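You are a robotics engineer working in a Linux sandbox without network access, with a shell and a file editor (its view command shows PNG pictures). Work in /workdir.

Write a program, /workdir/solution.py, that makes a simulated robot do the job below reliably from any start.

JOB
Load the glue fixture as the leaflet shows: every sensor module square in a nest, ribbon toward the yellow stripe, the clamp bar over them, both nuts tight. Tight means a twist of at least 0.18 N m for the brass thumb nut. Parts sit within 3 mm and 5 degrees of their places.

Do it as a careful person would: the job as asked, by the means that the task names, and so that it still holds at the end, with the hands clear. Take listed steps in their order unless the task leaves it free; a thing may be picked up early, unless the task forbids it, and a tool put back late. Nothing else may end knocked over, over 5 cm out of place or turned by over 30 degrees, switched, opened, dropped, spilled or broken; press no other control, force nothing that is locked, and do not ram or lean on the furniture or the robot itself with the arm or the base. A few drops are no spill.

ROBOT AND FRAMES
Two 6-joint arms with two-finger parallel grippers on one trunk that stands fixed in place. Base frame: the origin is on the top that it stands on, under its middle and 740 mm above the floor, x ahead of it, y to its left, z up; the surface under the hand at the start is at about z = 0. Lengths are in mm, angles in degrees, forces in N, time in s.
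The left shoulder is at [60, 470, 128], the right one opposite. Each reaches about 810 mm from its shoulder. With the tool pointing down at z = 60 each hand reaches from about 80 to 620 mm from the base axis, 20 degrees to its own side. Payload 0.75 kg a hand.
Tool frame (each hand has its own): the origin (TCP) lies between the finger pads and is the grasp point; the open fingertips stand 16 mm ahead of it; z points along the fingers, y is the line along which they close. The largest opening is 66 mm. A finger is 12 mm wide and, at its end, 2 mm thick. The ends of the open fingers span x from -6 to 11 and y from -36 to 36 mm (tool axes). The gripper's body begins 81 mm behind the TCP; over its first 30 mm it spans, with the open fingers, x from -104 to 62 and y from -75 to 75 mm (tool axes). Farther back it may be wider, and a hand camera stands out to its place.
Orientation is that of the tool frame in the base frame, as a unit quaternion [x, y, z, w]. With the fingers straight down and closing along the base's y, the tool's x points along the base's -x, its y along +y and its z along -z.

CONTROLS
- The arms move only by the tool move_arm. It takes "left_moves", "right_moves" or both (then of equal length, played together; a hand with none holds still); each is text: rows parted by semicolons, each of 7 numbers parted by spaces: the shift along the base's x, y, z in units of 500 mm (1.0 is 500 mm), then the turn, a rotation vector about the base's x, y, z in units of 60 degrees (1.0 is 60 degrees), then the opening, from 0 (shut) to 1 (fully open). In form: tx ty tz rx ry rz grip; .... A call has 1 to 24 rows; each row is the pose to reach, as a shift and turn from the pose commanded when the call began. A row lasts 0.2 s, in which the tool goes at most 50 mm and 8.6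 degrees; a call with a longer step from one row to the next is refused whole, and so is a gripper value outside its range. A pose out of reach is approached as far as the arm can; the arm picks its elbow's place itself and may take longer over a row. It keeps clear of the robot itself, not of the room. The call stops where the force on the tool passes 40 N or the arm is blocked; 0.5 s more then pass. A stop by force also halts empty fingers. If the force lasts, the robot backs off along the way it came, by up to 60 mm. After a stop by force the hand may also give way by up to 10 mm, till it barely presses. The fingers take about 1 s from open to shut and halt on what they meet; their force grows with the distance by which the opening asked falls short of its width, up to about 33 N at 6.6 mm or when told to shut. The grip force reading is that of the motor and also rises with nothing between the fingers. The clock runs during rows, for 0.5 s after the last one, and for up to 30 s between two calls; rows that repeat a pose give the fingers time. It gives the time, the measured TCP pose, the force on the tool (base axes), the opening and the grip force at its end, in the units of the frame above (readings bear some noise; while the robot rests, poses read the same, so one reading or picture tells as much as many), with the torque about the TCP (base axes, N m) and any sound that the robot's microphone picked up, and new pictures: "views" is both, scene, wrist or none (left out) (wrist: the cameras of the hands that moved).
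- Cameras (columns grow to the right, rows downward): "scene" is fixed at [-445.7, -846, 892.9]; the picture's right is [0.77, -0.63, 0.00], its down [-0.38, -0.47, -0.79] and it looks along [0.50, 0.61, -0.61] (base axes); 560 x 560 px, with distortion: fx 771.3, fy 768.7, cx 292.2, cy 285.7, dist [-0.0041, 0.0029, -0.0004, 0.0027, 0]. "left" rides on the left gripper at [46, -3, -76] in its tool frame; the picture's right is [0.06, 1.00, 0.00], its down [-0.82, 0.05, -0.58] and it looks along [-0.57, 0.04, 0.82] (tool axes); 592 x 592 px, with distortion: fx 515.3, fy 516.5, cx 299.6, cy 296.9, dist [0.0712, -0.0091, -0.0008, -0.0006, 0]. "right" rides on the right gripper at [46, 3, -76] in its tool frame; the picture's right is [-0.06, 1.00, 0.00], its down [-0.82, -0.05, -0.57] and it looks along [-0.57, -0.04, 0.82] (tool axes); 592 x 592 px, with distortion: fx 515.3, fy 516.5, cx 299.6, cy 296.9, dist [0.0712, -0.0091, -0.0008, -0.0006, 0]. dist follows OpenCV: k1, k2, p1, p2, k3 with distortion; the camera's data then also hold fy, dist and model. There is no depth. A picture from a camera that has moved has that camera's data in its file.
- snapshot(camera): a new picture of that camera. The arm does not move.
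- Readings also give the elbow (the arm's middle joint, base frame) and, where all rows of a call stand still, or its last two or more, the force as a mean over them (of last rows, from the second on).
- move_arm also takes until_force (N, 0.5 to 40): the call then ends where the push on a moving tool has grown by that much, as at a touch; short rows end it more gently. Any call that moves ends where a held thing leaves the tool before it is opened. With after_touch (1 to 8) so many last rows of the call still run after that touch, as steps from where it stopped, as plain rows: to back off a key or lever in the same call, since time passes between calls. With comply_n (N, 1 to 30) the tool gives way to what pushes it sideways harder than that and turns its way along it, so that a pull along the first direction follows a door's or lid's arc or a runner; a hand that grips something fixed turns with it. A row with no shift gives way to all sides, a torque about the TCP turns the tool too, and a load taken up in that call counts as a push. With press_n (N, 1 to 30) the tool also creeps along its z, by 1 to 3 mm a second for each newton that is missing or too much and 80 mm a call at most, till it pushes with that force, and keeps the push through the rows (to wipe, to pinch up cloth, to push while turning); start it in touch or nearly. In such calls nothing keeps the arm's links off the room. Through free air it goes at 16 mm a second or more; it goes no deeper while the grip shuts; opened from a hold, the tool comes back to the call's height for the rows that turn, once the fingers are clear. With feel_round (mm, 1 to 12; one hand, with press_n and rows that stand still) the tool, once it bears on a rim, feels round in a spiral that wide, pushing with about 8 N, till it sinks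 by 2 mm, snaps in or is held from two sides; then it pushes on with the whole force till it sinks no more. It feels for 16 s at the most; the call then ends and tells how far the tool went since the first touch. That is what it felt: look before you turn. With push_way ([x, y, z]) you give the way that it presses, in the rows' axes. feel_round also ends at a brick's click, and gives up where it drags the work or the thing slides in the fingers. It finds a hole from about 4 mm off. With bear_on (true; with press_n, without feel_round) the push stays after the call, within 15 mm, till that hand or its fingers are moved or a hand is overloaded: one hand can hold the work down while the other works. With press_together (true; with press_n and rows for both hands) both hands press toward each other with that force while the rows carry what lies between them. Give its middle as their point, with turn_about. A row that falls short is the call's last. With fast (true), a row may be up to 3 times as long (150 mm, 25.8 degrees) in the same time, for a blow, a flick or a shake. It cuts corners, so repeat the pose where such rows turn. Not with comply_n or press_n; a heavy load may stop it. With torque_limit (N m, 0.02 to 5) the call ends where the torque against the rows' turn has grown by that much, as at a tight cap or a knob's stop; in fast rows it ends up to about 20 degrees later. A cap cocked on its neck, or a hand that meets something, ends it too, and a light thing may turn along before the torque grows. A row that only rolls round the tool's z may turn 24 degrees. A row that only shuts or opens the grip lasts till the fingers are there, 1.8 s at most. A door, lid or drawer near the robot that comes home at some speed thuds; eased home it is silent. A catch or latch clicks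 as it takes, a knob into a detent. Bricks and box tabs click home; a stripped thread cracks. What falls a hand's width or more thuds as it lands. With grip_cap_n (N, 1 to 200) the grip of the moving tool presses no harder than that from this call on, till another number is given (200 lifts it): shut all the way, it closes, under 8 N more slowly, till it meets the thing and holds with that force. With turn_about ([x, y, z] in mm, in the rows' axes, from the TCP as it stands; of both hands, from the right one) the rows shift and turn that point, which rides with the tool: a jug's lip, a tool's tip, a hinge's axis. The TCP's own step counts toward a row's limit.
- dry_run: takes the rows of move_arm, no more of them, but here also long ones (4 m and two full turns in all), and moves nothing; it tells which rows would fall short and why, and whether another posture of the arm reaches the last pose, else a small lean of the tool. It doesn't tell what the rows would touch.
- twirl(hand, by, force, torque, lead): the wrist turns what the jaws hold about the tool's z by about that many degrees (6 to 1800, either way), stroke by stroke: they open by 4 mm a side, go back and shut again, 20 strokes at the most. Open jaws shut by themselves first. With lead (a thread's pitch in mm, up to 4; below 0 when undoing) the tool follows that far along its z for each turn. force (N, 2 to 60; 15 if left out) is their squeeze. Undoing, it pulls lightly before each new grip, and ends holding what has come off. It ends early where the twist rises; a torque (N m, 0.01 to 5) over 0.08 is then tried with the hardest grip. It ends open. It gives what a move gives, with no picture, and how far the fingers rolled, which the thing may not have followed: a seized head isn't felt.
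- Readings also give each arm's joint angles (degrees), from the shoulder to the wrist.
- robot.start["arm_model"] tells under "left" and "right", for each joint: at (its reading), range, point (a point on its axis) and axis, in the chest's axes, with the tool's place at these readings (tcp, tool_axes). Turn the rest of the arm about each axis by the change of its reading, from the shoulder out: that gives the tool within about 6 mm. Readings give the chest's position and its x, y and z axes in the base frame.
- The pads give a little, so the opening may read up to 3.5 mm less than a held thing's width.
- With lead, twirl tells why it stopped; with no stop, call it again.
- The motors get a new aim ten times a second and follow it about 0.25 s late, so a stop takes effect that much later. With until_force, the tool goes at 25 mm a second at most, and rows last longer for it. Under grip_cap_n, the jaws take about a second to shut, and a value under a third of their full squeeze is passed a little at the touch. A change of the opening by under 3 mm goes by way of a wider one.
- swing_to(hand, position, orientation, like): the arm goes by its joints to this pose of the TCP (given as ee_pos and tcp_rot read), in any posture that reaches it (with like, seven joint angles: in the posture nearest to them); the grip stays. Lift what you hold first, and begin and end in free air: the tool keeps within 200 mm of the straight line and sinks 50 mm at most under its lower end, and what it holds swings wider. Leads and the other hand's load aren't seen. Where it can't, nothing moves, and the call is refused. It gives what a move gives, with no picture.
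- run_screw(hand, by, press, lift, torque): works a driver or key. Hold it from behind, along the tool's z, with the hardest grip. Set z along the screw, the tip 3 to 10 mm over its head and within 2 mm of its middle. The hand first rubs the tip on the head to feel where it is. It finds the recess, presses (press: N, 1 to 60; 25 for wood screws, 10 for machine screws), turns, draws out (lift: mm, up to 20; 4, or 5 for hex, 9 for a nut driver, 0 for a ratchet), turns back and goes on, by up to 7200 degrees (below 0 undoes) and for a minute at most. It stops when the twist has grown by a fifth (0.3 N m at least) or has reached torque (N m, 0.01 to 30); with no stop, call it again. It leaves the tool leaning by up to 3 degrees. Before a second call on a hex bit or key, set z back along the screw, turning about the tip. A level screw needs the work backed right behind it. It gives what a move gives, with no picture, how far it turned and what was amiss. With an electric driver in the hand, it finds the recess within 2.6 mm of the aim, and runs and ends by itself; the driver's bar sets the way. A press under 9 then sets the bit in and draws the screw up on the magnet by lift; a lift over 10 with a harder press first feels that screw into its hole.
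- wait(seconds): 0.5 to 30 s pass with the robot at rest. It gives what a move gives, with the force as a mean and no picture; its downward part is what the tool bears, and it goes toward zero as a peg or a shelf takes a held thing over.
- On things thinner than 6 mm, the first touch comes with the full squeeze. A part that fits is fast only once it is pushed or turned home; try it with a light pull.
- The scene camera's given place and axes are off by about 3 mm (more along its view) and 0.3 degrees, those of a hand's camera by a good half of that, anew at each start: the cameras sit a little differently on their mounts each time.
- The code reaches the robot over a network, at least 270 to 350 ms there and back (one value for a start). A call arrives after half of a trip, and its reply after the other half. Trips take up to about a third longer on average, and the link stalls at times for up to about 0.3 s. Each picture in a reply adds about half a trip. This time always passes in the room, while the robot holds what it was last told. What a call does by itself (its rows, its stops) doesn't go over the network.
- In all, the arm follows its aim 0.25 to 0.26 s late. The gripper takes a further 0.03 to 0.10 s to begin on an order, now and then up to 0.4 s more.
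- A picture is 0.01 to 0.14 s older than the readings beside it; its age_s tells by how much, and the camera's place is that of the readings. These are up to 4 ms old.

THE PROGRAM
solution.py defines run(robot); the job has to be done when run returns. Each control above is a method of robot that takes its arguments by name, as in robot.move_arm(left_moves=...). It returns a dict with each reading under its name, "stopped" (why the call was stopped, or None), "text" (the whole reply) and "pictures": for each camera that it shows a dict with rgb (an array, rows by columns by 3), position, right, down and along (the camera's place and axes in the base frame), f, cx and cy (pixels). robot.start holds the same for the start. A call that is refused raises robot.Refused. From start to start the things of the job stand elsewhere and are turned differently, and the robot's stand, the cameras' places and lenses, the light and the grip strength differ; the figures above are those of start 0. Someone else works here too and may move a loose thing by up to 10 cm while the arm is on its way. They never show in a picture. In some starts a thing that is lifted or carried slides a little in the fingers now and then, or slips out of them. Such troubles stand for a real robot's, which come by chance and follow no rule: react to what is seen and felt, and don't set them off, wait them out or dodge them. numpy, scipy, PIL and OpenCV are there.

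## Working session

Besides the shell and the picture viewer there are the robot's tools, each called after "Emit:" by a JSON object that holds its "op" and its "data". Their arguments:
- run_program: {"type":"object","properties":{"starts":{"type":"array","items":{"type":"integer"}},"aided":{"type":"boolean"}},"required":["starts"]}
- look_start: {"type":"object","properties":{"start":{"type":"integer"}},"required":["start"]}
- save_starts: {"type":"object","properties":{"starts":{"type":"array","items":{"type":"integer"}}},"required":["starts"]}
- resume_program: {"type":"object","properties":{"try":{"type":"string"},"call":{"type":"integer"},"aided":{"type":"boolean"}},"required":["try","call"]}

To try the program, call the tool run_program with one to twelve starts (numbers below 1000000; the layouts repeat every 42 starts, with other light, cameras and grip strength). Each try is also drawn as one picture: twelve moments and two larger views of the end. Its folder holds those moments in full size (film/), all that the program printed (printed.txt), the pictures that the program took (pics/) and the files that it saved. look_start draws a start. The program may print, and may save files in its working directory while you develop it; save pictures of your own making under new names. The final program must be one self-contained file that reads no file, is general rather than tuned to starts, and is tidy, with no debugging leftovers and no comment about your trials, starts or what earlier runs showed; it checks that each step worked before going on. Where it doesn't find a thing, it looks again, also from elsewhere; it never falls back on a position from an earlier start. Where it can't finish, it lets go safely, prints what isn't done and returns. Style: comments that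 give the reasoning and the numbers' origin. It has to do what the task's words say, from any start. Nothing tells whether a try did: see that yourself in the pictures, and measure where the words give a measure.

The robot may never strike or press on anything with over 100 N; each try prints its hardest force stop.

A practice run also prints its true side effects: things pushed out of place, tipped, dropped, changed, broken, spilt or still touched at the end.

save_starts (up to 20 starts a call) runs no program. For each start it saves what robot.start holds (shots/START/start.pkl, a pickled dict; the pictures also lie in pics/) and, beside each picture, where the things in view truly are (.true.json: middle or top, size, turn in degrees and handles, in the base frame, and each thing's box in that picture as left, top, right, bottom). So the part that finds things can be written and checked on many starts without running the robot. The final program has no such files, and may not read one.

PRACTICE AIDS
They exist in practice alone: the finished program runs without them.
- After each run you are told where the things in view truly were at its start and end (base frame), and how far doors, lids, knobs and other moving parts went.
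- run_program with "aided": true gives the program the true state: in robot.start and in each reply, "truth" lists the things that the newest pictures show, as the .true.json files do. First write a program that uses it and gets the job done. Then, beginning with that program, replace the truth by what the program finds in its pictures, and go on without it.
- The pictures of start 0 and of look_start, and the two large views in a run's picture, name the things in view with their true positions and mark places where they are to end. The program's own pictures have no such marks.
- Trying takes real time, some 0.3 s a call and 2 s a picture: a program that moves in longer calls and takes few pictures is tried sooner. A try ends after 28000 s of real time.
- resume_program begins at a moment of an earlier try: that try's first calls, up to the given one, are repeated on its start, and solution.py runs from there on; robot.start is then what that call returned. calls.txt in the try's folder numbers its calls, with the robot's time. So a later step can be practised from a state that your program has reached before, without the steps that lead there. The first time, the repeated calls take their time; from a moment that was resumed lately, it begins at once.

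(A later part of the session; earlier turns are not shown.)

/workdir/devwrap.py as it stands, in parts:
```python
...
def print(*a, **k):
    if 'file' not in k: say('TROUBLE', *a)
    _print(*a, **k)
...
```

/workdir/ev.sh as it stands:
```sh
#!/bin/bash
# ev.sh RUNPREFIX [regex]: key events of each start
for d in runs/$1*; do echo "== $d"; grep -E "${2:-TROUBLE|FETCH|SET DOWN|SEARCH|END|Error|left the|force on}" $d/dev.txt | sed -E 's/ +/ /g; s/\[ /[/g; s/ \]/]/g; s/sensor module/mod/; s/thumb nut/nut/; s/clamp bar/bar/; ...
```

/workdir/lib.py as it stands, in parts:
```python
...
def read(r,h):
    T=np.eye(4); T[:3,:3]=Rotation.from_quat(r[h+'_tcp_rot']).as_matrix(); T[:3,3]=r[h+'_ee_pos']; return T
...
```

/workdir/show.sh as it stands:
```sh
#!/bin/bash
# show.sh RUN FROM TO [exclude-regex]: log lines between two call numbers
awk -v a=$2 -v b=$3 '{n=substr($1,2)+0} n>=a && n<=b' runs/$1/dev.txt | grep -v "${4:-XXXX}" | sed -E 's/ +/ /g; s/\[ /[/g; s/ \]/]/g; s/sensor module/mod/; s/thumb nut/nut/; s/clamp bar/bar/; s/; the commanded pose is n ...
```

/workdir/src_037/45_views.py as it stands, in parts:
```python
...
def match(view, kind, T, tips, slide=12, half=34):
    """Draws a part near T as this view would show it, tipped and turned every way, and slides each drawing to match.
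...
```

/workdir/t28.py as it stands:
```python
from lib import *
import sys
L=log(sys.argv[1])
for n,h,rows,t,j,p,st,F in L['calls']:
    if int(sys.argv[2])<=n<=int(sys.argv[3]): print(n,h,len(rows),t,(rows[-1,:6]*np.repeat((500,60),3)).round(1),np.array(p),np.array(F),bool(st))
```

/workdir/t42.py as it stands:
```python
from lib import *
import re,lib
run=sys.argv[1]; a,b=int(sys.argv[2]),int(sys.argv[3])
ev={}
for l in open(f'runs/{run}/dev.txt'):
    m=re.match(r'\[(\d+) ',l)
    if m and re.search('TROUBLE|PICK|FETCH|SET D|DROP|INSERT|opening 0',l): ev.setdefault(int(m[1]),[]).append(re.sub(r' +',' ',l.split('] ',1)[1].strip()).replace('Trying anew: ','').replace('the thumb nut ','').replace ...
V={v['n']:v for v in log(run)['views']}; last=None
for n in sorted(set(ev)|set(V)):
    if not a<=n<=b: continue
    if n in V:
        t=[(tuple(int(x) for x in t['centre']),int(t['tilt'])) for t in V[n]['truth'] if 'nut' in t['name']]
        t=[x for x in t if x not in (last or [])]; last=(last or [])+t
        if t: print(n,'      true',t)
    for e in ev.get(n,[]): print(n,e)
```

```bash
cd /workdir && python t42.py 039_start37 300 950 | grep -v "opening 0 -> 2[345]" | awk '!/did not shut|opening 0 -> 5/' | head -60; grep -h -A3 SCREW runs/03[3459]*/dev.txt | grep " roll " | awk '{print $4}' | sort -n | tr '\n' ' '
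```

```text
301       true [((244, -376, 8), 0), ((260, 68, 49), 0)]
320       true [((638, 2435, -732), 0)]
516 opening 0 -> 0.0
581 TROUBLE the clamp bar is not seated
581 FETCH clamp bar [257.2 -50.9 29. -0.9 -1.8 -1.4]
591 opening 0 -> 45.6
591 SET DOWN [370. -80. 0. 0. 0. 178.9]
608 PICK right clamp bar [371.6 -79. 1. 0. 0. 178.8] lean 0 width 45.8
621 opening 0 -> 45.7
623 INSERT [ 0. 0. 28. 0. 0. 0.] q [ 51.7 35.8 76.3 0.1 68.3 -36.8]
690 PICK right [ 236.9 -380.6 -1.8 -0.2 -0. 0. ] lean 0 width 25.5
705       true [((244, -377, 19), 0)]
705 INSERT [ 0. 118. 36. -0. -0. -90.] q [ 27.8 -15.7 147.6 -0.6 48.2 28.8
708       true [((263, 68, 76), 1)]
710       true [((260, 67, 62), 1)]
721 TROUBLE the right arm was stopped (stopped in row 8 (right hand): the 
898       true [((260, 68, 43), 0)]
947 TROUBLE a is nowhere to be seen
947 TROUBLE Not in place: thumb nut
16 24 24 26 27 28 28 29 30 37 109 120 122 123 127 127 127 129 133 134 134 135 150 154 156 171 176 180 180 183 183 183 184 185 186 187 188 188 188 189 191 193 193 194 197 199 209 
```

```bash
cd /workdir && N=60 W=170 ./ev.sh 039_start24 'TROUBLE|FETCH|SET DOWN|SEARCH|END|PICK|INSERT|SCREW|WRUNG' ; N=60 W=170 ./ev.sh 039_start38 'TROUBLE|FETCH|SET DOWN|SEARCH|END|PICK.*nut|SCREW|WRUNG' ; grep -h WRUNG runs/039*/dev.txt | awk '{printf "%s ", $4}'
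```

```text
== runs/039_start24
[33 98s] PICK right mod [165.9 -72.9 21.7 0.4 1.5 -81.4] lean 0 width 20.3
[47 152s] INSERT [0. -75. 16. 0. 0. 0.] q [75.4 17.9 100.5 -0.5 61.6 -22.6]
[75 200s] PICK left mod [259.4 106. -1.7 1.4 0.6 94.9] lean 0 width 20.3
[88 227s] INSERT [0. -25. 16. 0. 0. 0.] q [61.7 21. 100. -0.6 58.9 -23.8]
[108 263s] PICK left mod [314.3 283.5 -2.5 1.3 1.1 122.] lean 0 width 20.3
[121 293s] INSERT [0. 25. 16. 0. 0. 0.] q [36.3 4.6 125.4 -0.2 50.1 159.8]
[163 360s] PICK left mod [133. 361.8 0.6 0.3 0. -35.4] lean 24 width 20.3
[166 367s] TROUBLE there is no room to grip the mod that way
[169 367s] FETCH mod [133.1 363. -1. 0. 0. -35.4]
[219 398s] TROUBLE the left arm was stopped (out of reach)
[223 400s] PICK left mod [132.5 362.9 -0.7 0. 0. -35.3] lean 24 width 20.3
[226 407s] TROUBLE there is no room to grip the mod that way
[229 407s] FETCH mod [132.6 363. -1.1 0. 0. -35.4]
[283 445s] SET DOWN [290. 360. 0. 0. 0. -0.5]
[297 471s] PICK left mod [291.3 360.2 -1.9 0. 0. 0.4] lean 0 width 20.3
[308 489s] INSERT [0. 75. 16. 0. 0. 0.] q [25.1 -4.3 136.3 -0.1 48.2 26.4]
[346 543s] PICK right bar [203.2 -351.6 -2.2 -0.4 0.2 -10.5] lean 0 width 45.8
[360 571s] INSERT [0. 0. 28. 0. 0. 0.] q [41.8 -17.1 149.8 0. 46.9 -37.5]
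[434 702s] PICK right nut [270. -83.9 -5.4 0.2 -0.1 0.] lean 0 width 25.5
[445 723s] INSERT [0. 118. 36. 0. 0. 120.] q [61.8 24.2 95.6 0.1 60.2 -118.4]
[463 761s] SCREW [0.5 117.6 45.1]
[658 1140s] WRUNG 0.34 23.0
[697 1154s] FETCH nut [-23.5 -294.8 0.7 -0.7 0.6 -0.]
[778 1207s] TROUBLE no hand can get at the nut
[811 1207s] PICK right nut [-22.1 -293.9 -2. 0. 0. -0.] lean 0 width 25.5
[827 1249s] INSERT [0. -118. 36. 0. 0. 90.] q [115.3 -16.2 149.1 -0.4 47.3 115.9]
[850 1293s] SCREW [-1.1 -116.6 44.6]
[957 1538s] WRUNG 0.37 22.8
[963 1550s] END [('ule', True), ('ule', True), ('ule', True), ('ule', True), ('bar', True), ('nut', True), ('nut', True)] real 2065 s cpu 74
== runs/039_start38
[226 494s] PICK right nut [122.4 -125.1 -3.2 -0.1 0. 0.] lean 0 width 25.5
[228 502s] TROUBLE the nut is not where it was
[228 502s] SEARCH [array([122.4, -125.1, -3.2])]
[233 516s] PICK right nut [119.6 -130.2 -4.9 -0. -0. 0.] lean 0 width 25.5
[246 546s] SET DOWN [120. -0. 0. 0. 0. -0.6]
[259 569s] PICK left nut [120.6 -1. -0.9 0. 0. -0.4] lean 0 width 25.5
[285 624s] SCREW [-0.6 117.8 45.2]
[367 834s] WRUNG 0.33 28.2
[372 842s] PICK right nut [66. -173.4 -3. -0.2 0.3 0.] lean 0 width 25.5
[375 852s] TROUBLE the nut is not where it was
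[375 852s] SEARCH [array([66. , -173.4, -3.])]
[377 857s] PICK right nut [64.7 -172.1 -4.3 0.1 -0. 0.] lean 0 width 25.5
[399 898s] SCREW [-0.5 -116.2 46.5]
[500 1126s] WRUNG 0.33 28.3
[506 1139s] END [('ule', True), ('ule', True), ('ule', True), ('ule', True), ('bar', True), ('nut', True), ('nut', True)] real 1356 s cpu 72
0.34 0.37 0.33 0.35 0.37 0.39 0.33 0.33 0.36 0.33 0.33 0.34 0.38 0.34 0.33 0.35 
```

```bash
cd /workdir && python - <<'EOF'
import glob,re
for f in sorted(glob.glob('runs/03[34589]*/dev.txt')):
    L=open(f).read().split('\n')
    for i,l in enumerate(L):
        if 'SCREW' in l:
            j=max(k for k in range(i) if 'INSERT' in L[k])
            offs=[re.sub(' +',' ',x.split('off_slot')[1].split('tips')[0]) for x in L[j:i] if 'off_slot' in x]
            seq=[o.split('rel')[0].strip() for o in offs[2:]]
            tr=next((x.split('true')[1] for x in L[j:i][::-1] if 'thumb nut' in x and 'true' in x),'')
            roll=next((re.sub(' +',' ',x.split('roll')[1]) for x in L[i:i+4] if ' roll ' in x),'')
            r=re.match(r' (\S+) \S+ (\S+).*tips (\[.*?\]).*w (\S+)',roll)
            print(f[5:16],' '.join(seq[-3:]).ljust(34),'tilt',offs[-1].split('rel')[1].split()[-3:-1],re.sub(' +',' ',tr).split('yaw')[0],r and r.groups())
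EOF
```

```text
034_start12 [ 0.5 10.6] [ 0.1 10.8] [0.7 6.2]  tilt ['-1.4', '-0.4']  [ 0. 118. 41.5]  ('109', 'False', '[ -2.1 118.4 41.5]', '24.6')
034_start12 [1.6 9.8] [ 0.2 10.1] [0.1 6.5]    tilt ['-0.7', '0.8']  [ 0. -118. 41.5]  ('184', 'False', '[ -0.1 -117.4 43.6]', '24.2')
034_start18 [2.6 8.4] [2.7 8.4] [1. 6.6]       tilt ['-0.6', '0.']  [ 0. 118. 41.5]  ('37', 'False', '[ -0.3 117.4 45.4]', '24.3')
034_start18 [2.6 8.2] [2.6 8.1] [0.4 6.5]      tilt ['1.', '1.1']  [ 0. -118. 41.5]  ('209', 'False', '[ -0.4 -117.4 41.9]', '24.3')
034_start19 [0.1 9.3] [0.8 7. ]                tilt ['-0.6', '-0.9']  [ 0. 118. 41.5]  ('24', 'False', '[ 0.1 117.3 43.4]', '24.2')
034_start19 [ 0.9 10. ] [ 0.2 10.6] [0.4 6.5]  tilt ['0.8', '0.5']  [ 0. -118. 41.5]  ('187', 'False', '[ -0.2 -119.3 41. ]', '24.1')
034_start20 [ 0.4 11.2] [1.1 6.7] [1.1 6.6]    tilt ['0.5', '-0.']  [ 0. 118. 41.5]  ('24', 'False', '[ -0.2 118.1 45.2]', '24.5')
034_start20 [ 0.2 11.3] [1. 6.4] [1. 6.4]      tilt ['1.5', '1.']  [ 0. -118. 41.5]  ('188', 'False', '[ -1.3 -120. 39.6]', '24.5')
034_start21 [ 1.7 10.4] [ 0.3 10.9] [0.6 6.2]  tilt ['0.6', '0.8']  [ 0. 118. 41.5]  ('133', 'False', '[ -0.9 118.2 43.2]', '24.1')
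034_start21 [ 0.7 10.4] [ 0.3 10.8] [0.3 6.5]  tilt ['-0.9', '1.']  [ 0. -118. 41.5]  ('185', 'False', '[ -0.7 -117.1 43.5]', '24.4')
034_start23 [ 1.2 10.5] [1.4 9.2] [0.8 6.2]    tilt ['0.6', '0.5']  [ 0. 118. 41.5]  ('28', 'False', '[ -0.1 117. 44.8]', '24.1')
034_start23 [2.4 8.2] [1.6 8.2] [0.9 6.4]      tilt ['-0.1', '-1.7']  [ 0. -118. 41.5]  ('197', 'False', '[ -0.9 -117.5 39.9]', '24.1')
034_start7/ [ 0.1 11.3] [0.6 6.2] [0.5 6.1]    tilt ['-1.', '0.2']  [ 0. 118. 41.5]  ('122', 'False', '[ -1.7 118.9 40.6]', '24.2')
034_start7/ [ 0.1 11.3] [0.6 6.2] [0.5 6.1]    tilt ['-1.', '0.2']  [ 0. 118. 41.5]  ('154', 'True', '[ 0.6 116.3 40. ]', '25.0')
034_start7/ [ 0.2 11.8] [0.2 6.3] [0.3 6.3]    tilt ['-0.6', '0.7']  [ 0. -118. 41.5]  ('188', 'False', '[ -0.5 -117.8 42.2]', '24.2')
035_start25 [ 0.4 11.3] [0.7 6.3] [0.8 6.4]    tilt ['0.6', '0.']  [ 0. 118. 41.5]  ('28', 'False', '[ 0.1 118.2 44.7]', '24.1')
035_start25 [2.2 8.3] [2.1 8.2] [0.3 6.6]      tilt ['0.5', '1.3']  [ 0. -118. 41.5]  ('194', 'False', '[ -0.2 -118.3 41.9]', '24.3')
035_start26 [ 1.8 17. ] [0.4 7.9] [1.2 6.3]    tilt ['0.9', '0.2']  [ 0. 118. 41.5]  ('29', 'False', '[ -0.4 114.8 44.6]', '24.4')
035_start26 [ 0.3 10.9] [0.5 6.5]              tilt ['-1.1', '0.5']  [ 0. -118. 41.5]  ('193', 'False', '[ -1.2 -118.4 43.6]', '24.7')
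035_start27 [ 0.4 10. ] [0.8 6.3]              tilt ['-1.3', '-0.5']  [ 0. 118. 41.5]  ('127', 'False', '[ -1.2 118. 41.1]', '25.0')
035_start27 [ 0.1 11.9] [0.1 6.3] [0.2 6.3]    tilt ['-0.8', '0.9']  [ 0. -118. 41.5]  ('180', 'False', '[ -0.4 -118.3 43.1]', '24.6')
035_start28 [ 1.1 10.6] [ 0.2 10.5] [0.8 6.2]  tilt ['-1.3', '-1.']  [ 0. 118. 41.5]  ('150', 'False', '[ -1.2 118.3 43.1]', '24.3')
035_start28 [ 0.3 11. ] [0.2 6.3]              tilt ['-0.6', '1.1']  [ 0. -118. 41.5]  ('171', 'False', '[ -0.4 -117.1 43.9]', '23.8')
035_start31 [ 0.4 11.6] [0.7 6.3] [0.7 6.3]    tilt ['0.6', '1.']  [ 0. 118. 41.5]  ('134', 'False', '[ -0.6 118.2 43.8]', '24.2')
035_start31 [ 0.6 11.1] [ 0.2 11. ] [0.3 6.5]  tilt ['-1.2', '0.4']  [ 0. -118. 41.5]  ('183', 'False', '[ -0.5 -117.2 45.9]', '24.2')
035_start32 [ 0.3 11.4] [0.7 6.5] [0.6 6.4]    tilt ['-1.', '0.']  [ 0. 118. 41.5]  ('135', 'False', '[ -1.2 119.1 43.8]', '24.3')
035_start32 [ 0.2 11.6] [0.3 6.7] [0.3 6.6]    tilt ['-1.4', '-0.3']  [ 0. -118. 41.5]  ('183', 'False', '[ -0.3 -117.3 43.3]', '24.2')
035_start33 [ 1.1 10.7] [ 0.4 10.9] [0.7 6.6]  tilt ['-0.5', '-0.8']  [ 0. 118. 41.5]  ('26', 'False', '[ 0. 117.7 45.4]', '24.5')
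035_start33 [ 0.6 10.8] [ 0.3 10.6] [0.1 6.4]  tilt ['-0.3', '1.']  [ 0. -118. 41.5]  ('191', 'False', '[ -0.5 -119.2 38.9]', '24.3')
038_start25 [0.3 9.4] [0.5 6.1]                tilt ['0.2', '0.9']  [ 0. 118. 41.5]  ('140', 'False', '[ -0. 117.8 43.3]', '24.9')
038_start25 [0.3 9.3] [0.4 5.8]                tilt ['0.9', '-0.5']  [ 0. -118. 41.5]  ('223', 'False', '[ 0.2 -118.3 41.9]', '24.2')
038_start34 [0.5 9.9] [0. 5.5]                 tilt ['-0.6', '0.4']  [ 0. -118. 41.5]  ('197', 'False', '[ -1. -119.6 42.9]', '24.5')
038_start34 [2.3 7.6] [2.7 7.7] [0.3 5.7]      tilt ['-0.6', '0.7']  [ 0. 118. 41.5]  ('110', 'False', '[ 1.2 117.7 40.7]', '24.4')
038_start35 [ 0.3 10.6] [0.4 6.4]              tilt ['-0.4', '0.7']  [ 0. -118. 41.5]  ('149', 'False', '[ 0.5 -119.7 44.2]', '24.4')
038_start35 [ 0.3 10.8] [0.5 6.1]              tilt ['-0.7', '-1.']  [ 0. 118. 41.5]  ('126', 'False', '[ -1. 118.8 43.9]', '24.8')
039_start24 [ 0.5 11.5] [1. 6.9] [1. 6.8]      tilt ['-0.4', '-0.6']  [ 0. 118. 41.5]  ('16', 'False', '[ 0.1 118.2 43.7]', '24.6')
039_start24 [ 0.3 11.3] [0.7 6.4] [0.8 6.4]    tilt ['-1.3', '1.']  [ 0. -118. 41.5]  ('176', 'False', '[ -0.6 -119.5 39.5]', '24.6')
039_start29 [ 1. 10.5] [1.7 9.7] [0.5 6.5]     tilt ['0.5', '0.']  [ 0. -118. 41.5]  ('186', 'False', '[ -0.8 -117. 44.2]', '24.0')
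039_start29 [ 0.2 10.9] [0.9 6.1]              tilt ['1.', '0.7']  [ 0. 118. 41.5]  ('127', 'False', '[ -2.1 118.8 43.9]', '24.6')
039_start34 [ 0.3 11.5] [0.4 6.4] [0.5 6.4]    tilt ['0.8', '1.']  [ 0. -118. 41.5]  ('199', 'False', '[ -1. -117.6 43.4]', '24.2')
039_start34 [ 0.9 11.2] [0.6 6.3] [0.6 6.3]    tilt ['-1.', '0.6']  [ 0. 118. 41.5]  ('134', 'False', '[ -0.2 117.5 47.1]', '24.3')
039_start35 [ 0.2 11.2] [0.8 6.5] [0.9 6.5]    tilt ['0.8', '1.']  [ 0. 118. 41.5]  ('123', 'False', '[ -0.9 118.1 44.7]', '23.9')
039_start35 [2.6 8.8] [2.8 8.5] [0.5 6.5]      tilt ['-0.7', '1.']  [ 0. -118. 41.5]  ('180', 'False', '[ -0.2 -120. 43.3]', '24.2')
039_start37 [0.4 8. ] [0.6 6.3]                tilt ['1.4', '0.']  [ 0. 118. 41.5]  ('30', 'False', '[ 0.1 115.5 47.1]', '24.4')
039_start37 [0.9 6.7]                          tilt ['0.7', '1.4']  [ 0. 118. 41.5]  ('129', 'False', '[ -1.4 119.3 44. ]', '24.2')
039_start38 [0.1 9.9] [0.7 6.4]                tilt ['1.1', '-0.']  [ 0. 118. 41.5]  ('127', 'False', '[ -0.9 118.2 42.5]', '24.1')
039_start38 [ 0.4 10.6] [0.4 6.7]              tilt ['-0.9', '0.5']  [ 0. -118. 41.5]  ('188', 'False', '[ -0.6 -119.9 43.6]', '24.2')
039_start39 [0.4 9.2] [0.9 6.5]                tilt ['0.7', '-0.']  [ 0. 118. 41.5]  ('27', 'False', '[ -0. 117.6 44.3]', '24.7')
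039_start39 [ 0.2 11.2] [0.4 6.3] [0.5 6.3]    tilt ['0.7', '-0.']  [ 0. -118. 41.5]  ('193', 'False', '[ -0.6 -117.4 42.2]', '24.1')
039_start40 [ 0.2 11. ] [0.6 6.3]              tilt ['0.3', '-1.']  [ 0. 118. 41.5]  ('120', 'False', '[ -1.3 118.3 44.2]', '24.4')
039_start40 [ 0.1 10.8] [0.1 6.6]              tilt ['-1.2', '0.2']  [ 0. -118. 41.5]  ('189', 'False', '[ -0.4 -117.4 44.4]', '24.3')
039_start41 [2.7 8.5] [2.6 8.4] [0.4 6.4]      tilt ['1.', '-0.']  [ 0. -118. 41.5]  ('183', 'False', '[ -0.7 -117.7 44.1]', '24.1')
039_start41 [ 0.4 10.8] [2.2 7.6] [2.2 7.2]    tilt ['-0.2', '8.2']  [ 2. 115. 43.5]  ('156', 'False', '[ -7.1 117.7 37.5]', '24.5')
```

```bash
cd /workdir && W=190 ./show.sh 039_start37 570 583 'slow\|nudge'; W=190 ./show.sh 039_start37 708 735 'slow\|nudge'; W=190 ./show.sh 039_start38 226 233 'slow\|nudge' | head -20;  W=190 ./show.sh 039_start38 372 375 'slow\|nudge' | head
```

```text
[577 1160s] nut 0.85/22 moved [-0.7 0.6 -1. -0. 0.1 0.] at [-13.3 -325.5 -1. -0. 0.1 1.1] true [-16. -326. 0.5] yaw 86 tilt 0
[577 1160s] nut 0.88/23 moved [-0.5 -0.2 -1.1 -0. 0.1 -0.] at [-13.8 -325.7 -2.1 -0.1 0.1 1.1] true [-16. -326. 0.5] yaw 86 tilt 0
[577 1160s] nut 1.00/26 moved [-0.4 1.1 -0.3 0.1 0. -0.] at [-12.5 -325.6 -0.3 0.1 0. 1.1] true [-16. -326. 0.5] yaw 86 tilt 0
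[577 1160s] nut 1.00/26 moved [-0. 0.1 -0.3 0.1 0. -0.] at [-12.6 -325.5 -0.6 0.3 0. 1.1] true [-16. -326. 0.5] yaw 86 tilt 0
[577 1160s] nut 0.92/24 moved [0.6 0.7 -1. -0. 0. 0.] at [-10. -325.9 -1. -0. 0. 1.1] true [-16. -326. 0.5] yaw 86 tilt 0
[577 1160s] nut 0.92/24 moved [0.1 0.5 -0.8 -0. -0. 0.] at [-10. -325.4 -1.8 -0.1 -0. 1.1] true [-16. -326. 0.5] yaw 86 tilt 0
[577 1160s] nut 0.92/24 moved [-1.4 20.3 -0.3 -0.1 -0. 0.] at [-10.1 -326.3 -0.3 -0.1 -0. 1.1] true [-16. -326. 0.5] yaw 86 tilt 0
[577 1160s] nut 0.92/24 moved [0.1 0.6 -0.9 -0. -0. 0.] at [-10. -325.7 -1.3 -0.1 -0. 1.1] true [-16. -326. 0.5] yaw 86 tilt 0
[577 1160s] nut 0.64/18 moved [7.1 -2.6 -0.1 -7.5 11.1 -0.] at [33. -19.1 18. 1.8 101. -0.4] true [-16. -326. 0.5] yaw 86 tilt 0
[577 1160s] REVIEW
[579 1194s] fixture 0.83/399 [2.3 -0.7 0.7 -0.4 -0.4 0.1]
[579 1194s] bar 0.65/269 moved [0.3 1. 1. -0.9 -1.8 -0.3] at [0.3 1. 29. -0.9 -1.8 -0.3] true [1. 1. 28.] yaw 0 tilt 0
[579 1194s] SEATED False bar
[581 1198s] fixture 0.99/348 [-0. 0.1 0.6 -0.3 -0.1 -0.]
[581 1198s] bar 0.61/199 moved [0.5 1.2 0.1 -0.4 -0.5 -0.1] at [0.5 1.2 28.1 -0.4 -0.5 -0.1] true [1. 1. 28.] yaw 0 tilt 0
[581 1198s] SEATED None bar
[581 1198s] TROUBLE Trying anew: the bar is not seated
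[581 1198s] FETCH bar [257.2 -50.9 29. -0.9 -1.8 -1.4]
[583 1202s] fixture 0.87/339 [0.1 0.6 -0.3 -0. -0.2 -0.2]
[583 1202s] bar 0.68/341 moved [-0.1 -0.5 0.2 0.3 1.9 0.1] at [0.2 0.6 29.2 -0.5 0.1 -0.2] true [1. 1. 28.] yaw 0 tilt 0
[583 1202s] bar 0.68/341 moved [-0. -0. 0. 0. 0. -0.] at [0.2 0.6 29.2 -0.5 0.1 -0.2] true [1. 1. 28.] yaw 0 tilt 0
[708 1385s] nut 1.15/127 moved [-0.1 -0. 0.5 -0.1 0.1 0.] at [2. 118.2 68. -0.1 -0.4 -89.7] true [3. 118. 68.5] yaw -6 tilt 1
[708 1385s] fixture 0.97/335 [-0.7 -0.6 -0.4 -0. 0.7 0.1]
[708 1385s] off_slot [2.5 32.5] rel [-0.7 2.4 32.5 0.6 -0.2 0.2] tips [-2.5 0. 3.4]
[710 1388s] nut 1.14/127 moved [-0.2 0.1 0.2 0.3 0.3 -0.] at [-0.2 117.8 54.8 0.5 -0.1 -90.1] true [0. 117. 54.5] yaw -6 tilt 1
[710 1388s] fixture 0.98/322 [0.2 -0.3 0.2 -0. 0.6 0.]
[710 1388s] off_slot [0.5 18.6] rel [-0. -0.5 18.6 0.5 0.3 -0.1] tips [-2.4 -0.1 3.2]
[718 1405s] settled [0.4 0.9 -4.1 -0.3 -0. -0.2]
[719 1406s] nut 0.24/127 moved [0.8 -0.2 -1.8 -1. -0.3 -0.] at [-0.7 116.4 48.8 -0.8 0.8 -89.8] true [0. 118. 41.5] yaw -14 tilt 0
[719 1406s] nut 1.24/127 moved [-1.7 0.1 -7.9 0.6 1.1 -0.] at [-0.3 119. 42.7 1.6 0.7 -89.8] true [0. 118. 41.5] yaw -14 tilt 0
[719 1406s] fixture 0.98/314 [-0.1 0.2 -0.1 0.1 0.6 -0.]
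[719 1406s] off_slot [0.9 6.7] rel [-0.9 -0.2 6.7 0.7 1.4 0.2] tips [-0.9 -0.1 11.1]
[721 1412s] move_arm stopped: stopped in row 8 (right hand): the held thing left the tool
[721 1412s] TROUBLE Trying anew: the right arm was stopped (stopped in row 8 (right hand): the held thing left the tool)
[723 1415s] opening 12 -> 12.1
[723 1415s] SEARCH [array([263.1, 69.3, 74.9])]
[727 1426s] fixture 0.96/351 [-0.5 0. 0.5 0.2 0.1 0.1]
[727 1426s] nut 0.96/50 moved [-1. 0.1 4.3 -1.1 -0. 0.] at [0.4 117. 40.3 -1.1 -0. 1.1] true [0. 118. 41.5] yaw -15 tilt 0
[727 1426s] nut 0.87/45 moved [-0.2 0.6 1.7 -0.3 -1.2 0.] at [0.2 117.6 42. -1.4 -1.2 1.1] true [0. 118. 41.5] yaw -15 tilt 0
[729 1436s] fixture 1.00/238 [-0.7 -2.2 0.4 0.2 3. 0.]
[729 1436s] nut 1.00/48 moved [0.3 0.4 -0.5 -1.6 0.2 0.] at [0.1 117.5 43.5 -1.6 0.2 1.1] true [0. 118. 41.5] yaw -15 tilt 0
[729 1436s] nut 1.00/48 moved [-0. -0.4 -0. -1.6 0.2 0.] at [0.1 117.1 43.5 -3.2 0.3 1.1] true [0. 118. 41.5] yaw -15 tilt 0
[729 1436s] nut 0.68/27 moved [-0. 0.5 0.3 0.8 -4.1 0.] at [28.4 87.1 25.1 -0.2 85.9 0.3] true [0. 118. 41.5] yaw -15 tilt 0
[729 1436s] nut 0.68/27 moved [-1.1 0. 0.1 0. -0.9 0.] at [28.4 87.1 26.3 -0.2 85. 0.3] true [0. 118. 41.5] yaw -15 tilt 0
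[729 1436s] nut 0.73/24 moved [6.3 -3.3 0.7 1.7 -3.2 -0.] at [28.6 -7.8 18.8 0.5 86.8 -0.5] true [0. 118. 41.5] yaw -15 tilt 0
[729 1436s] nut 0.70/21 moved [2.9 -0.9 0.1 0.4 -0.1 -0.] at [28.9 -8.7 15.9 0.8 86.7 -0.8] true [0. 118. 41.5] yaw -15 tilt 0
[729 1436s] nut 0.64/25 moved [-4.2 -2.1 0.1 1.3 -3.8 -0.] at [28.2 31.7 29.3 0.2 86.2 -0.1] true [0. 118. 41.5] yaw -15 tilt 0
[729 1436s] nut 0.69/27 moved [0.7 -0.3 -0. 0.1 -0.2 -0.] at [28.3 31.5 28.6 0.3 86. -0.2] true [0. 118. 41.5] yaw -15 tilt 0
[729 1436s] nut 0.60/24 moved [0.4 -2.3 0.6 1.9 -4.7 0.] at [28.4 48.9 24.8 0.6 85.3 -0.5] true [0. 118. 41.5] yaw -15 tilt 0
[729 1436s] nut 0.66/27 moved [-3.9 0.5 0.2 -0.2 -0.1 0.] at [28.2 49.4 28.6 0.5 85.2 -0.4] true [0. 118. 41.5] yaw -15 tilt 0
[729 1436s] nut 0.64/27 moved [-0.5 -1.2 0.8 1.4 -4.9 0.] at [28.4 57.1 25.6 0.2 85.1 -0.2] true [0. 118. 41.5] yaw -15 tilt 0
[729 1436s] nut 0.64/27 moved [-4.3 0.7 0.2 0. 0.2 -0.] at [28.2 57.8 30. 0.3 85.3 -0.2] true [0. 118. 41.5] yaw -15 tilt 0
[733 1451s] fixture 1.00/250 [1.1 1.7 0. -0. -1.1 0.]
[733 1451s] nut 1.20/112 moved [-0. 1.1 0.3 2.1 2.1 -0.] at [-0.3 118.7 44.3 2.1 2.1 1.1] true [0. 118. 41.5] yaw -15 tilt 0
[733 1451s] nut 1.19/112 moved [-0. 0.4 0.5 1.6 0.1 0.] at [-0.3 119.1 44.8 3.7 2.3 1.] true [0. 118. 41.5] yaw -15 tilt 0
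[733 1451s] nut 0.61/35 moved [8.3 -0.3 1.4 1. -7.3 0.] at [28.9 87.7 16.8 0. 82.7 0.1] true [0. 118. 41.5] yaw -15 tilt 0
[733 1451s] nut 0.61/35 moved [-0.1 0. 0.1 -0. -0.4 0.] at [29. 87.7 16.9 -0. 82.2 0.1] true [0. 118. 41.5] yaw -15 tilt 0
[226 494s] PICK right nut [122.4 -125.1 -3.2 -0.1 0. 0.] lean 0 width 25.5
[228 502s] fixture 0.66/92 [-2.1 -4.1 -0.2 0.6 0.4 0.]
[228 502s] fixture 0.68/94 [-6.8 -4.1 -0.4 0.6 0.3 0.]
[228 502s] nut 0.68/52 moved [-1.1 -5.4 -5.1 0.1 -0.2 0.] at [-139. -180. -8.3 0. -0.2 0.6] true [-141. -176. 0.5] yaw -164 tilt 0
[228 502s] nut 0.63/48 moved [0.4 -0.1 -1.1 -0. -0.1 -0.] at [-138.6 -180.1 -9.4 0. -0.3 0.6] true [-141. -176. 0.5] yaw -164 tilt 0
[228 502s] nut 0.68/52 moved [2.8 -0.7 -6.6 0.2 -0.2 0.] at [-139.7 -179.7 -6.6 0.2 -0.2 0.6] true [-141. -176. 0.5] yaw -164 tilt 0
[228 502s] nut 0.89/68 moved [-1. 0.1 1.7 -0.3 0.2 0.] at [-140.7 -179.6 -4.9 -0. -0. 0.6] true [-141. -176. 0.5] yaw -164 tilt 0
[228 502s] TROUBLE Trying anew: the nut is not where it was
[228 502s] SEARCH [array([122.4, -125.1, -3.2])]
[228 502s] REVIEW
[231 512s] fixture 0.99/400 [0.2 -0.4 0.1 -0.1 -0.1 0.]
[231 512s] bar 0.60/333 moved [-1.8 -0.2 2.3 0.8 -2.1 0.3] at [-1.8 -0.2 30.3 0.8 -2.1 0.3] true [-1. -1. 28.] yaw 0 tilt 0
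[231 512s] SEATED None bar
[233 516s] fixture 0.99/342 [-0.2 0.1 -0.3 0.1 0.3 0.]
[233 516s] bar 0.69/301 moved [-1.5 -0.9 0.5 0.2 -1. 0.1] at [-1.5 -0.9 28.5 0.2 -1. 0.1] true [-1. -1. 28.] yaw 0 tilt 0
[233 516s] SEATED True bar
[233 516s] PICK right nut [119.6 -130.2 -4.9 -0. -0. 0.] lean 0 width 25.5
[372 842s] fixture 0.97/450 [-0.2 -0.1 -0.1 -0. 0.4 0.]
[372 842s] nut 1.60/127 moved [-0.4 0.7 0.5 1.5 -0.7 0.] at [-0.4 118.7 36.5 1.5 -0.7 0.] true [0. 118. 35.5] yaw 51 tilt 0
[372 842s] SEATED True nut
[372 842s] PICK right nut [66. -173.4 -3. -0.2 0.3 0.] lean 0 width 25.5
[375 852s] fixture 0.82/53 [-1.7 -1.1 0.3 0.9 0.4 0.2]
[375 852s] nut 0.61/46 moved [2.5 -0.2 -8.1 -0. -0.2 -0.] at [-192.3 -224.9 -11.1 -0.2 0.1 0.6] true [-197. -225. 0.5] yaw 129 tilt 0
[375 852s] nut 0.63/48 moved [0.9 -0.1 -2.5 0. 0.1 -0.] at [-191.4 -225. -13.7 -0.2 0.2 0.6] true [-197. -225. 0.5] yaw 129 tilt 0
[375 852s] nut 0.66/50 moved [2.4 -0.2 -8.9 -0.1 -0.3 -0.] at [-193.2 -224.9 -8.9 -0.1 -0.3 0.6] true [-197. -225. 0.5] yaw 129 tilt 0
[375 852s] nut 0.66/50 moved [1.7 -0.1 -4.4 0. 0. -0.] at [-191.4 -225. -13.3 -0. -0.3 0.6] true [-197. -225. 0.5] yaw 129 tilt 0
[375 852s] TROUBLE Trying anew: the nut is not where it was
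```

```bash
cd /workdir && W=190 ./show.sh 039_start24 163 232 'slow\|nudge' | head -40; W=190 ./show.sh 039_start24 660 815 'slow\|nudge' | head -30; python t28.py 039_start24 215 222
```

```text
[163 360s] PICK left mod [133. 361.8 0.6 0.3 0. -35.4] lean 24 width 20.3
[165 367s] mod 0.89/197 moved [-0. 0.2 -1.6 0.9 0.1 0.] at [-33.9 411.2 -1. 0.9 -0.2 -34.9] true [-33. 408. 0.5] yaw -34 tilt 0
[165 367s] mod 0.88/195 moved [-0. 0.1 -0. 0.3 -0. 0.] at [-33.9 411.2 -1. 1.1 -0.3 -34.9] true [-33. 408. 0.5] yaw -34 tilt 0
[166 367s] TROUBLE Trying anew: there is no room to grip the mod that way
[169 367s] FETCH mod [133.1 363. -1. 0. 0. -35.4]
[214 390s] mod 0.86/192 moved [-0. 0.6 -0.7 1.2 -0.5 0.2] at [-33.5 410.7 -1.7 1. -0.8 -34.7] true [-33. 408. 0.5] yaw -34 tilt 0
[214 390s] mod 0.86/193 moved [0. 0.1 0. 0.5 -0.2 0.] at [-33.5 410.8 -1.7 1.4 -1.1 -34.7] true [-33. 408. 0.5] yaw -34 tilt 0
[217 394s] mod 0.85/272 moved [-0.2 0.2 0.9 2.5 1. -0.2] at [-34.5 411. -0.7 2.7 0.2 -34.9] true [-33. 408. 0.5] yaw -34 tilt 0
[217 394s] mod 0.84/270 moved [-0. 0.1 0. 0.3 0. 0.] at [-34.5 411.1 -0.7 3. 0.1 -34.8] true [-33. 408. 0.5] yaw -34 tilt 0
[219 398s] TROUBLE Trying anew: the left arm was stopped (out of reach)
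[223 400s] PICK left mod [132.5 362.9 -0.7 0. 0. -35.3] lean 24 width 20.3
[225 407s] mod 0.94/212 moved [-0. 0.2 -0.4 0.8 0. -0.1] at [-34.4 411.2 -1.1 0.8 -0.2 -35.] true [-33. 408. 0.5] yaw -34 tilt 0
[225 407s] mod 0.94/212 moved [-0. 0. -0. 0.2 0. 0.] at [-34.4 411.3 -1.1 1. -0.3 -35.] true [-33. 408. 0.5] yaw -34 tilt 0
[226 407s] TROUBLE Trying anew: there is no room to grip the mod that way
[229 407s] FETCH mod [132.6 363. -1.1 0. 0. -35.4]
[660 1143s] opening 50 -> 49.4
[664 1154s] fixture 0.94/301 [-0. -0.3 1. -0.4 0.2 -0.2]
[664 1154s] nut 1.09/127 moved [-0.3 1.1 1.2 0.8 0.6 -0.] at [-0.3 119.1 37.2 0.8 0.6 -0.] true [0. 118. 35.5] yaw -161 tilt 0
[664 1154s] SEATED True nut
[697 1154s] FETCH nut [-23.5 -294.8 0.7 -0.7 0.6 -0.]
[778 1207s] nut 1.00/72 moved [1.3 0.8 -2.6 0. -0.1 0.] at [-182.8 -248.2 -1.9 -0.7 0.5 0.5] true [-186. -249. 0.5] yaw 88 tilt 0
[778 1207s] nut 1.00/72 moved [0. 0. -0.1 0.1 -0.1 0.] at [-182.8 -248.2 -2. -0.6 0.4 0.5] true [-186. -249. 0.5] yaw 88 tilt 0
[778 1207s] TROUBLE Trying anew: no hand can get at the nut
[811 1207s] PICK right nut [-22.1 -293.9 -2. 0. 0. -0.] lean 0 width 25.5
[814 1228s] fixture 0.93/39 [-2.1 -1.4 1.8 0.9 0.9 0.8]
[814 1228s] nut 0.83/63 moved [-0.1 -0.8 -1.7 -0.1 -0. 0.] at [-182.9 -249. -3.7 -0.1 -0. 0.5] true [-186. -249. 0.5] yaw 88 tilt 0
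[814 1228s] nut 0.96/73 moved [-0.4 -0. 1. -0.3 0.1 0.] at [-183.3 -249.1 -2.8 -0.4 0. 0.5] true [-186. -249. 0.5] yaw 88 tilt 0
216 left 4 392.4 [ -4.7   4.  -34.2   0.6   0.3   0.6] [137.5 353.4  53.9] [ 1.  -0.1  4.3] False
217 left 1 393.5 [ 0.  0.  0.  0. -0. -0.] [137.4 353.6  53.7] [1.  0.4 3.8] False
218 left 3 395.4 [-1.4  0.2 -4.1 -0.1 -0.2 -0.2] [136.7 354.1  49.6] [0.3 0.3 2.4] False
219 left 7 397.7 [ -3.5   3.4 -20.2  -0.2  -0.3   0. ] [133.9 356.5  33.2] [1.3 0.1 3.3] False
220 left 6 399.8 [ 1.9 -2.8 56.9 -1.  -0.6 -0.3] [133.5 356.6  85.1] [ 0.9 -0.5 -4.3] False
```

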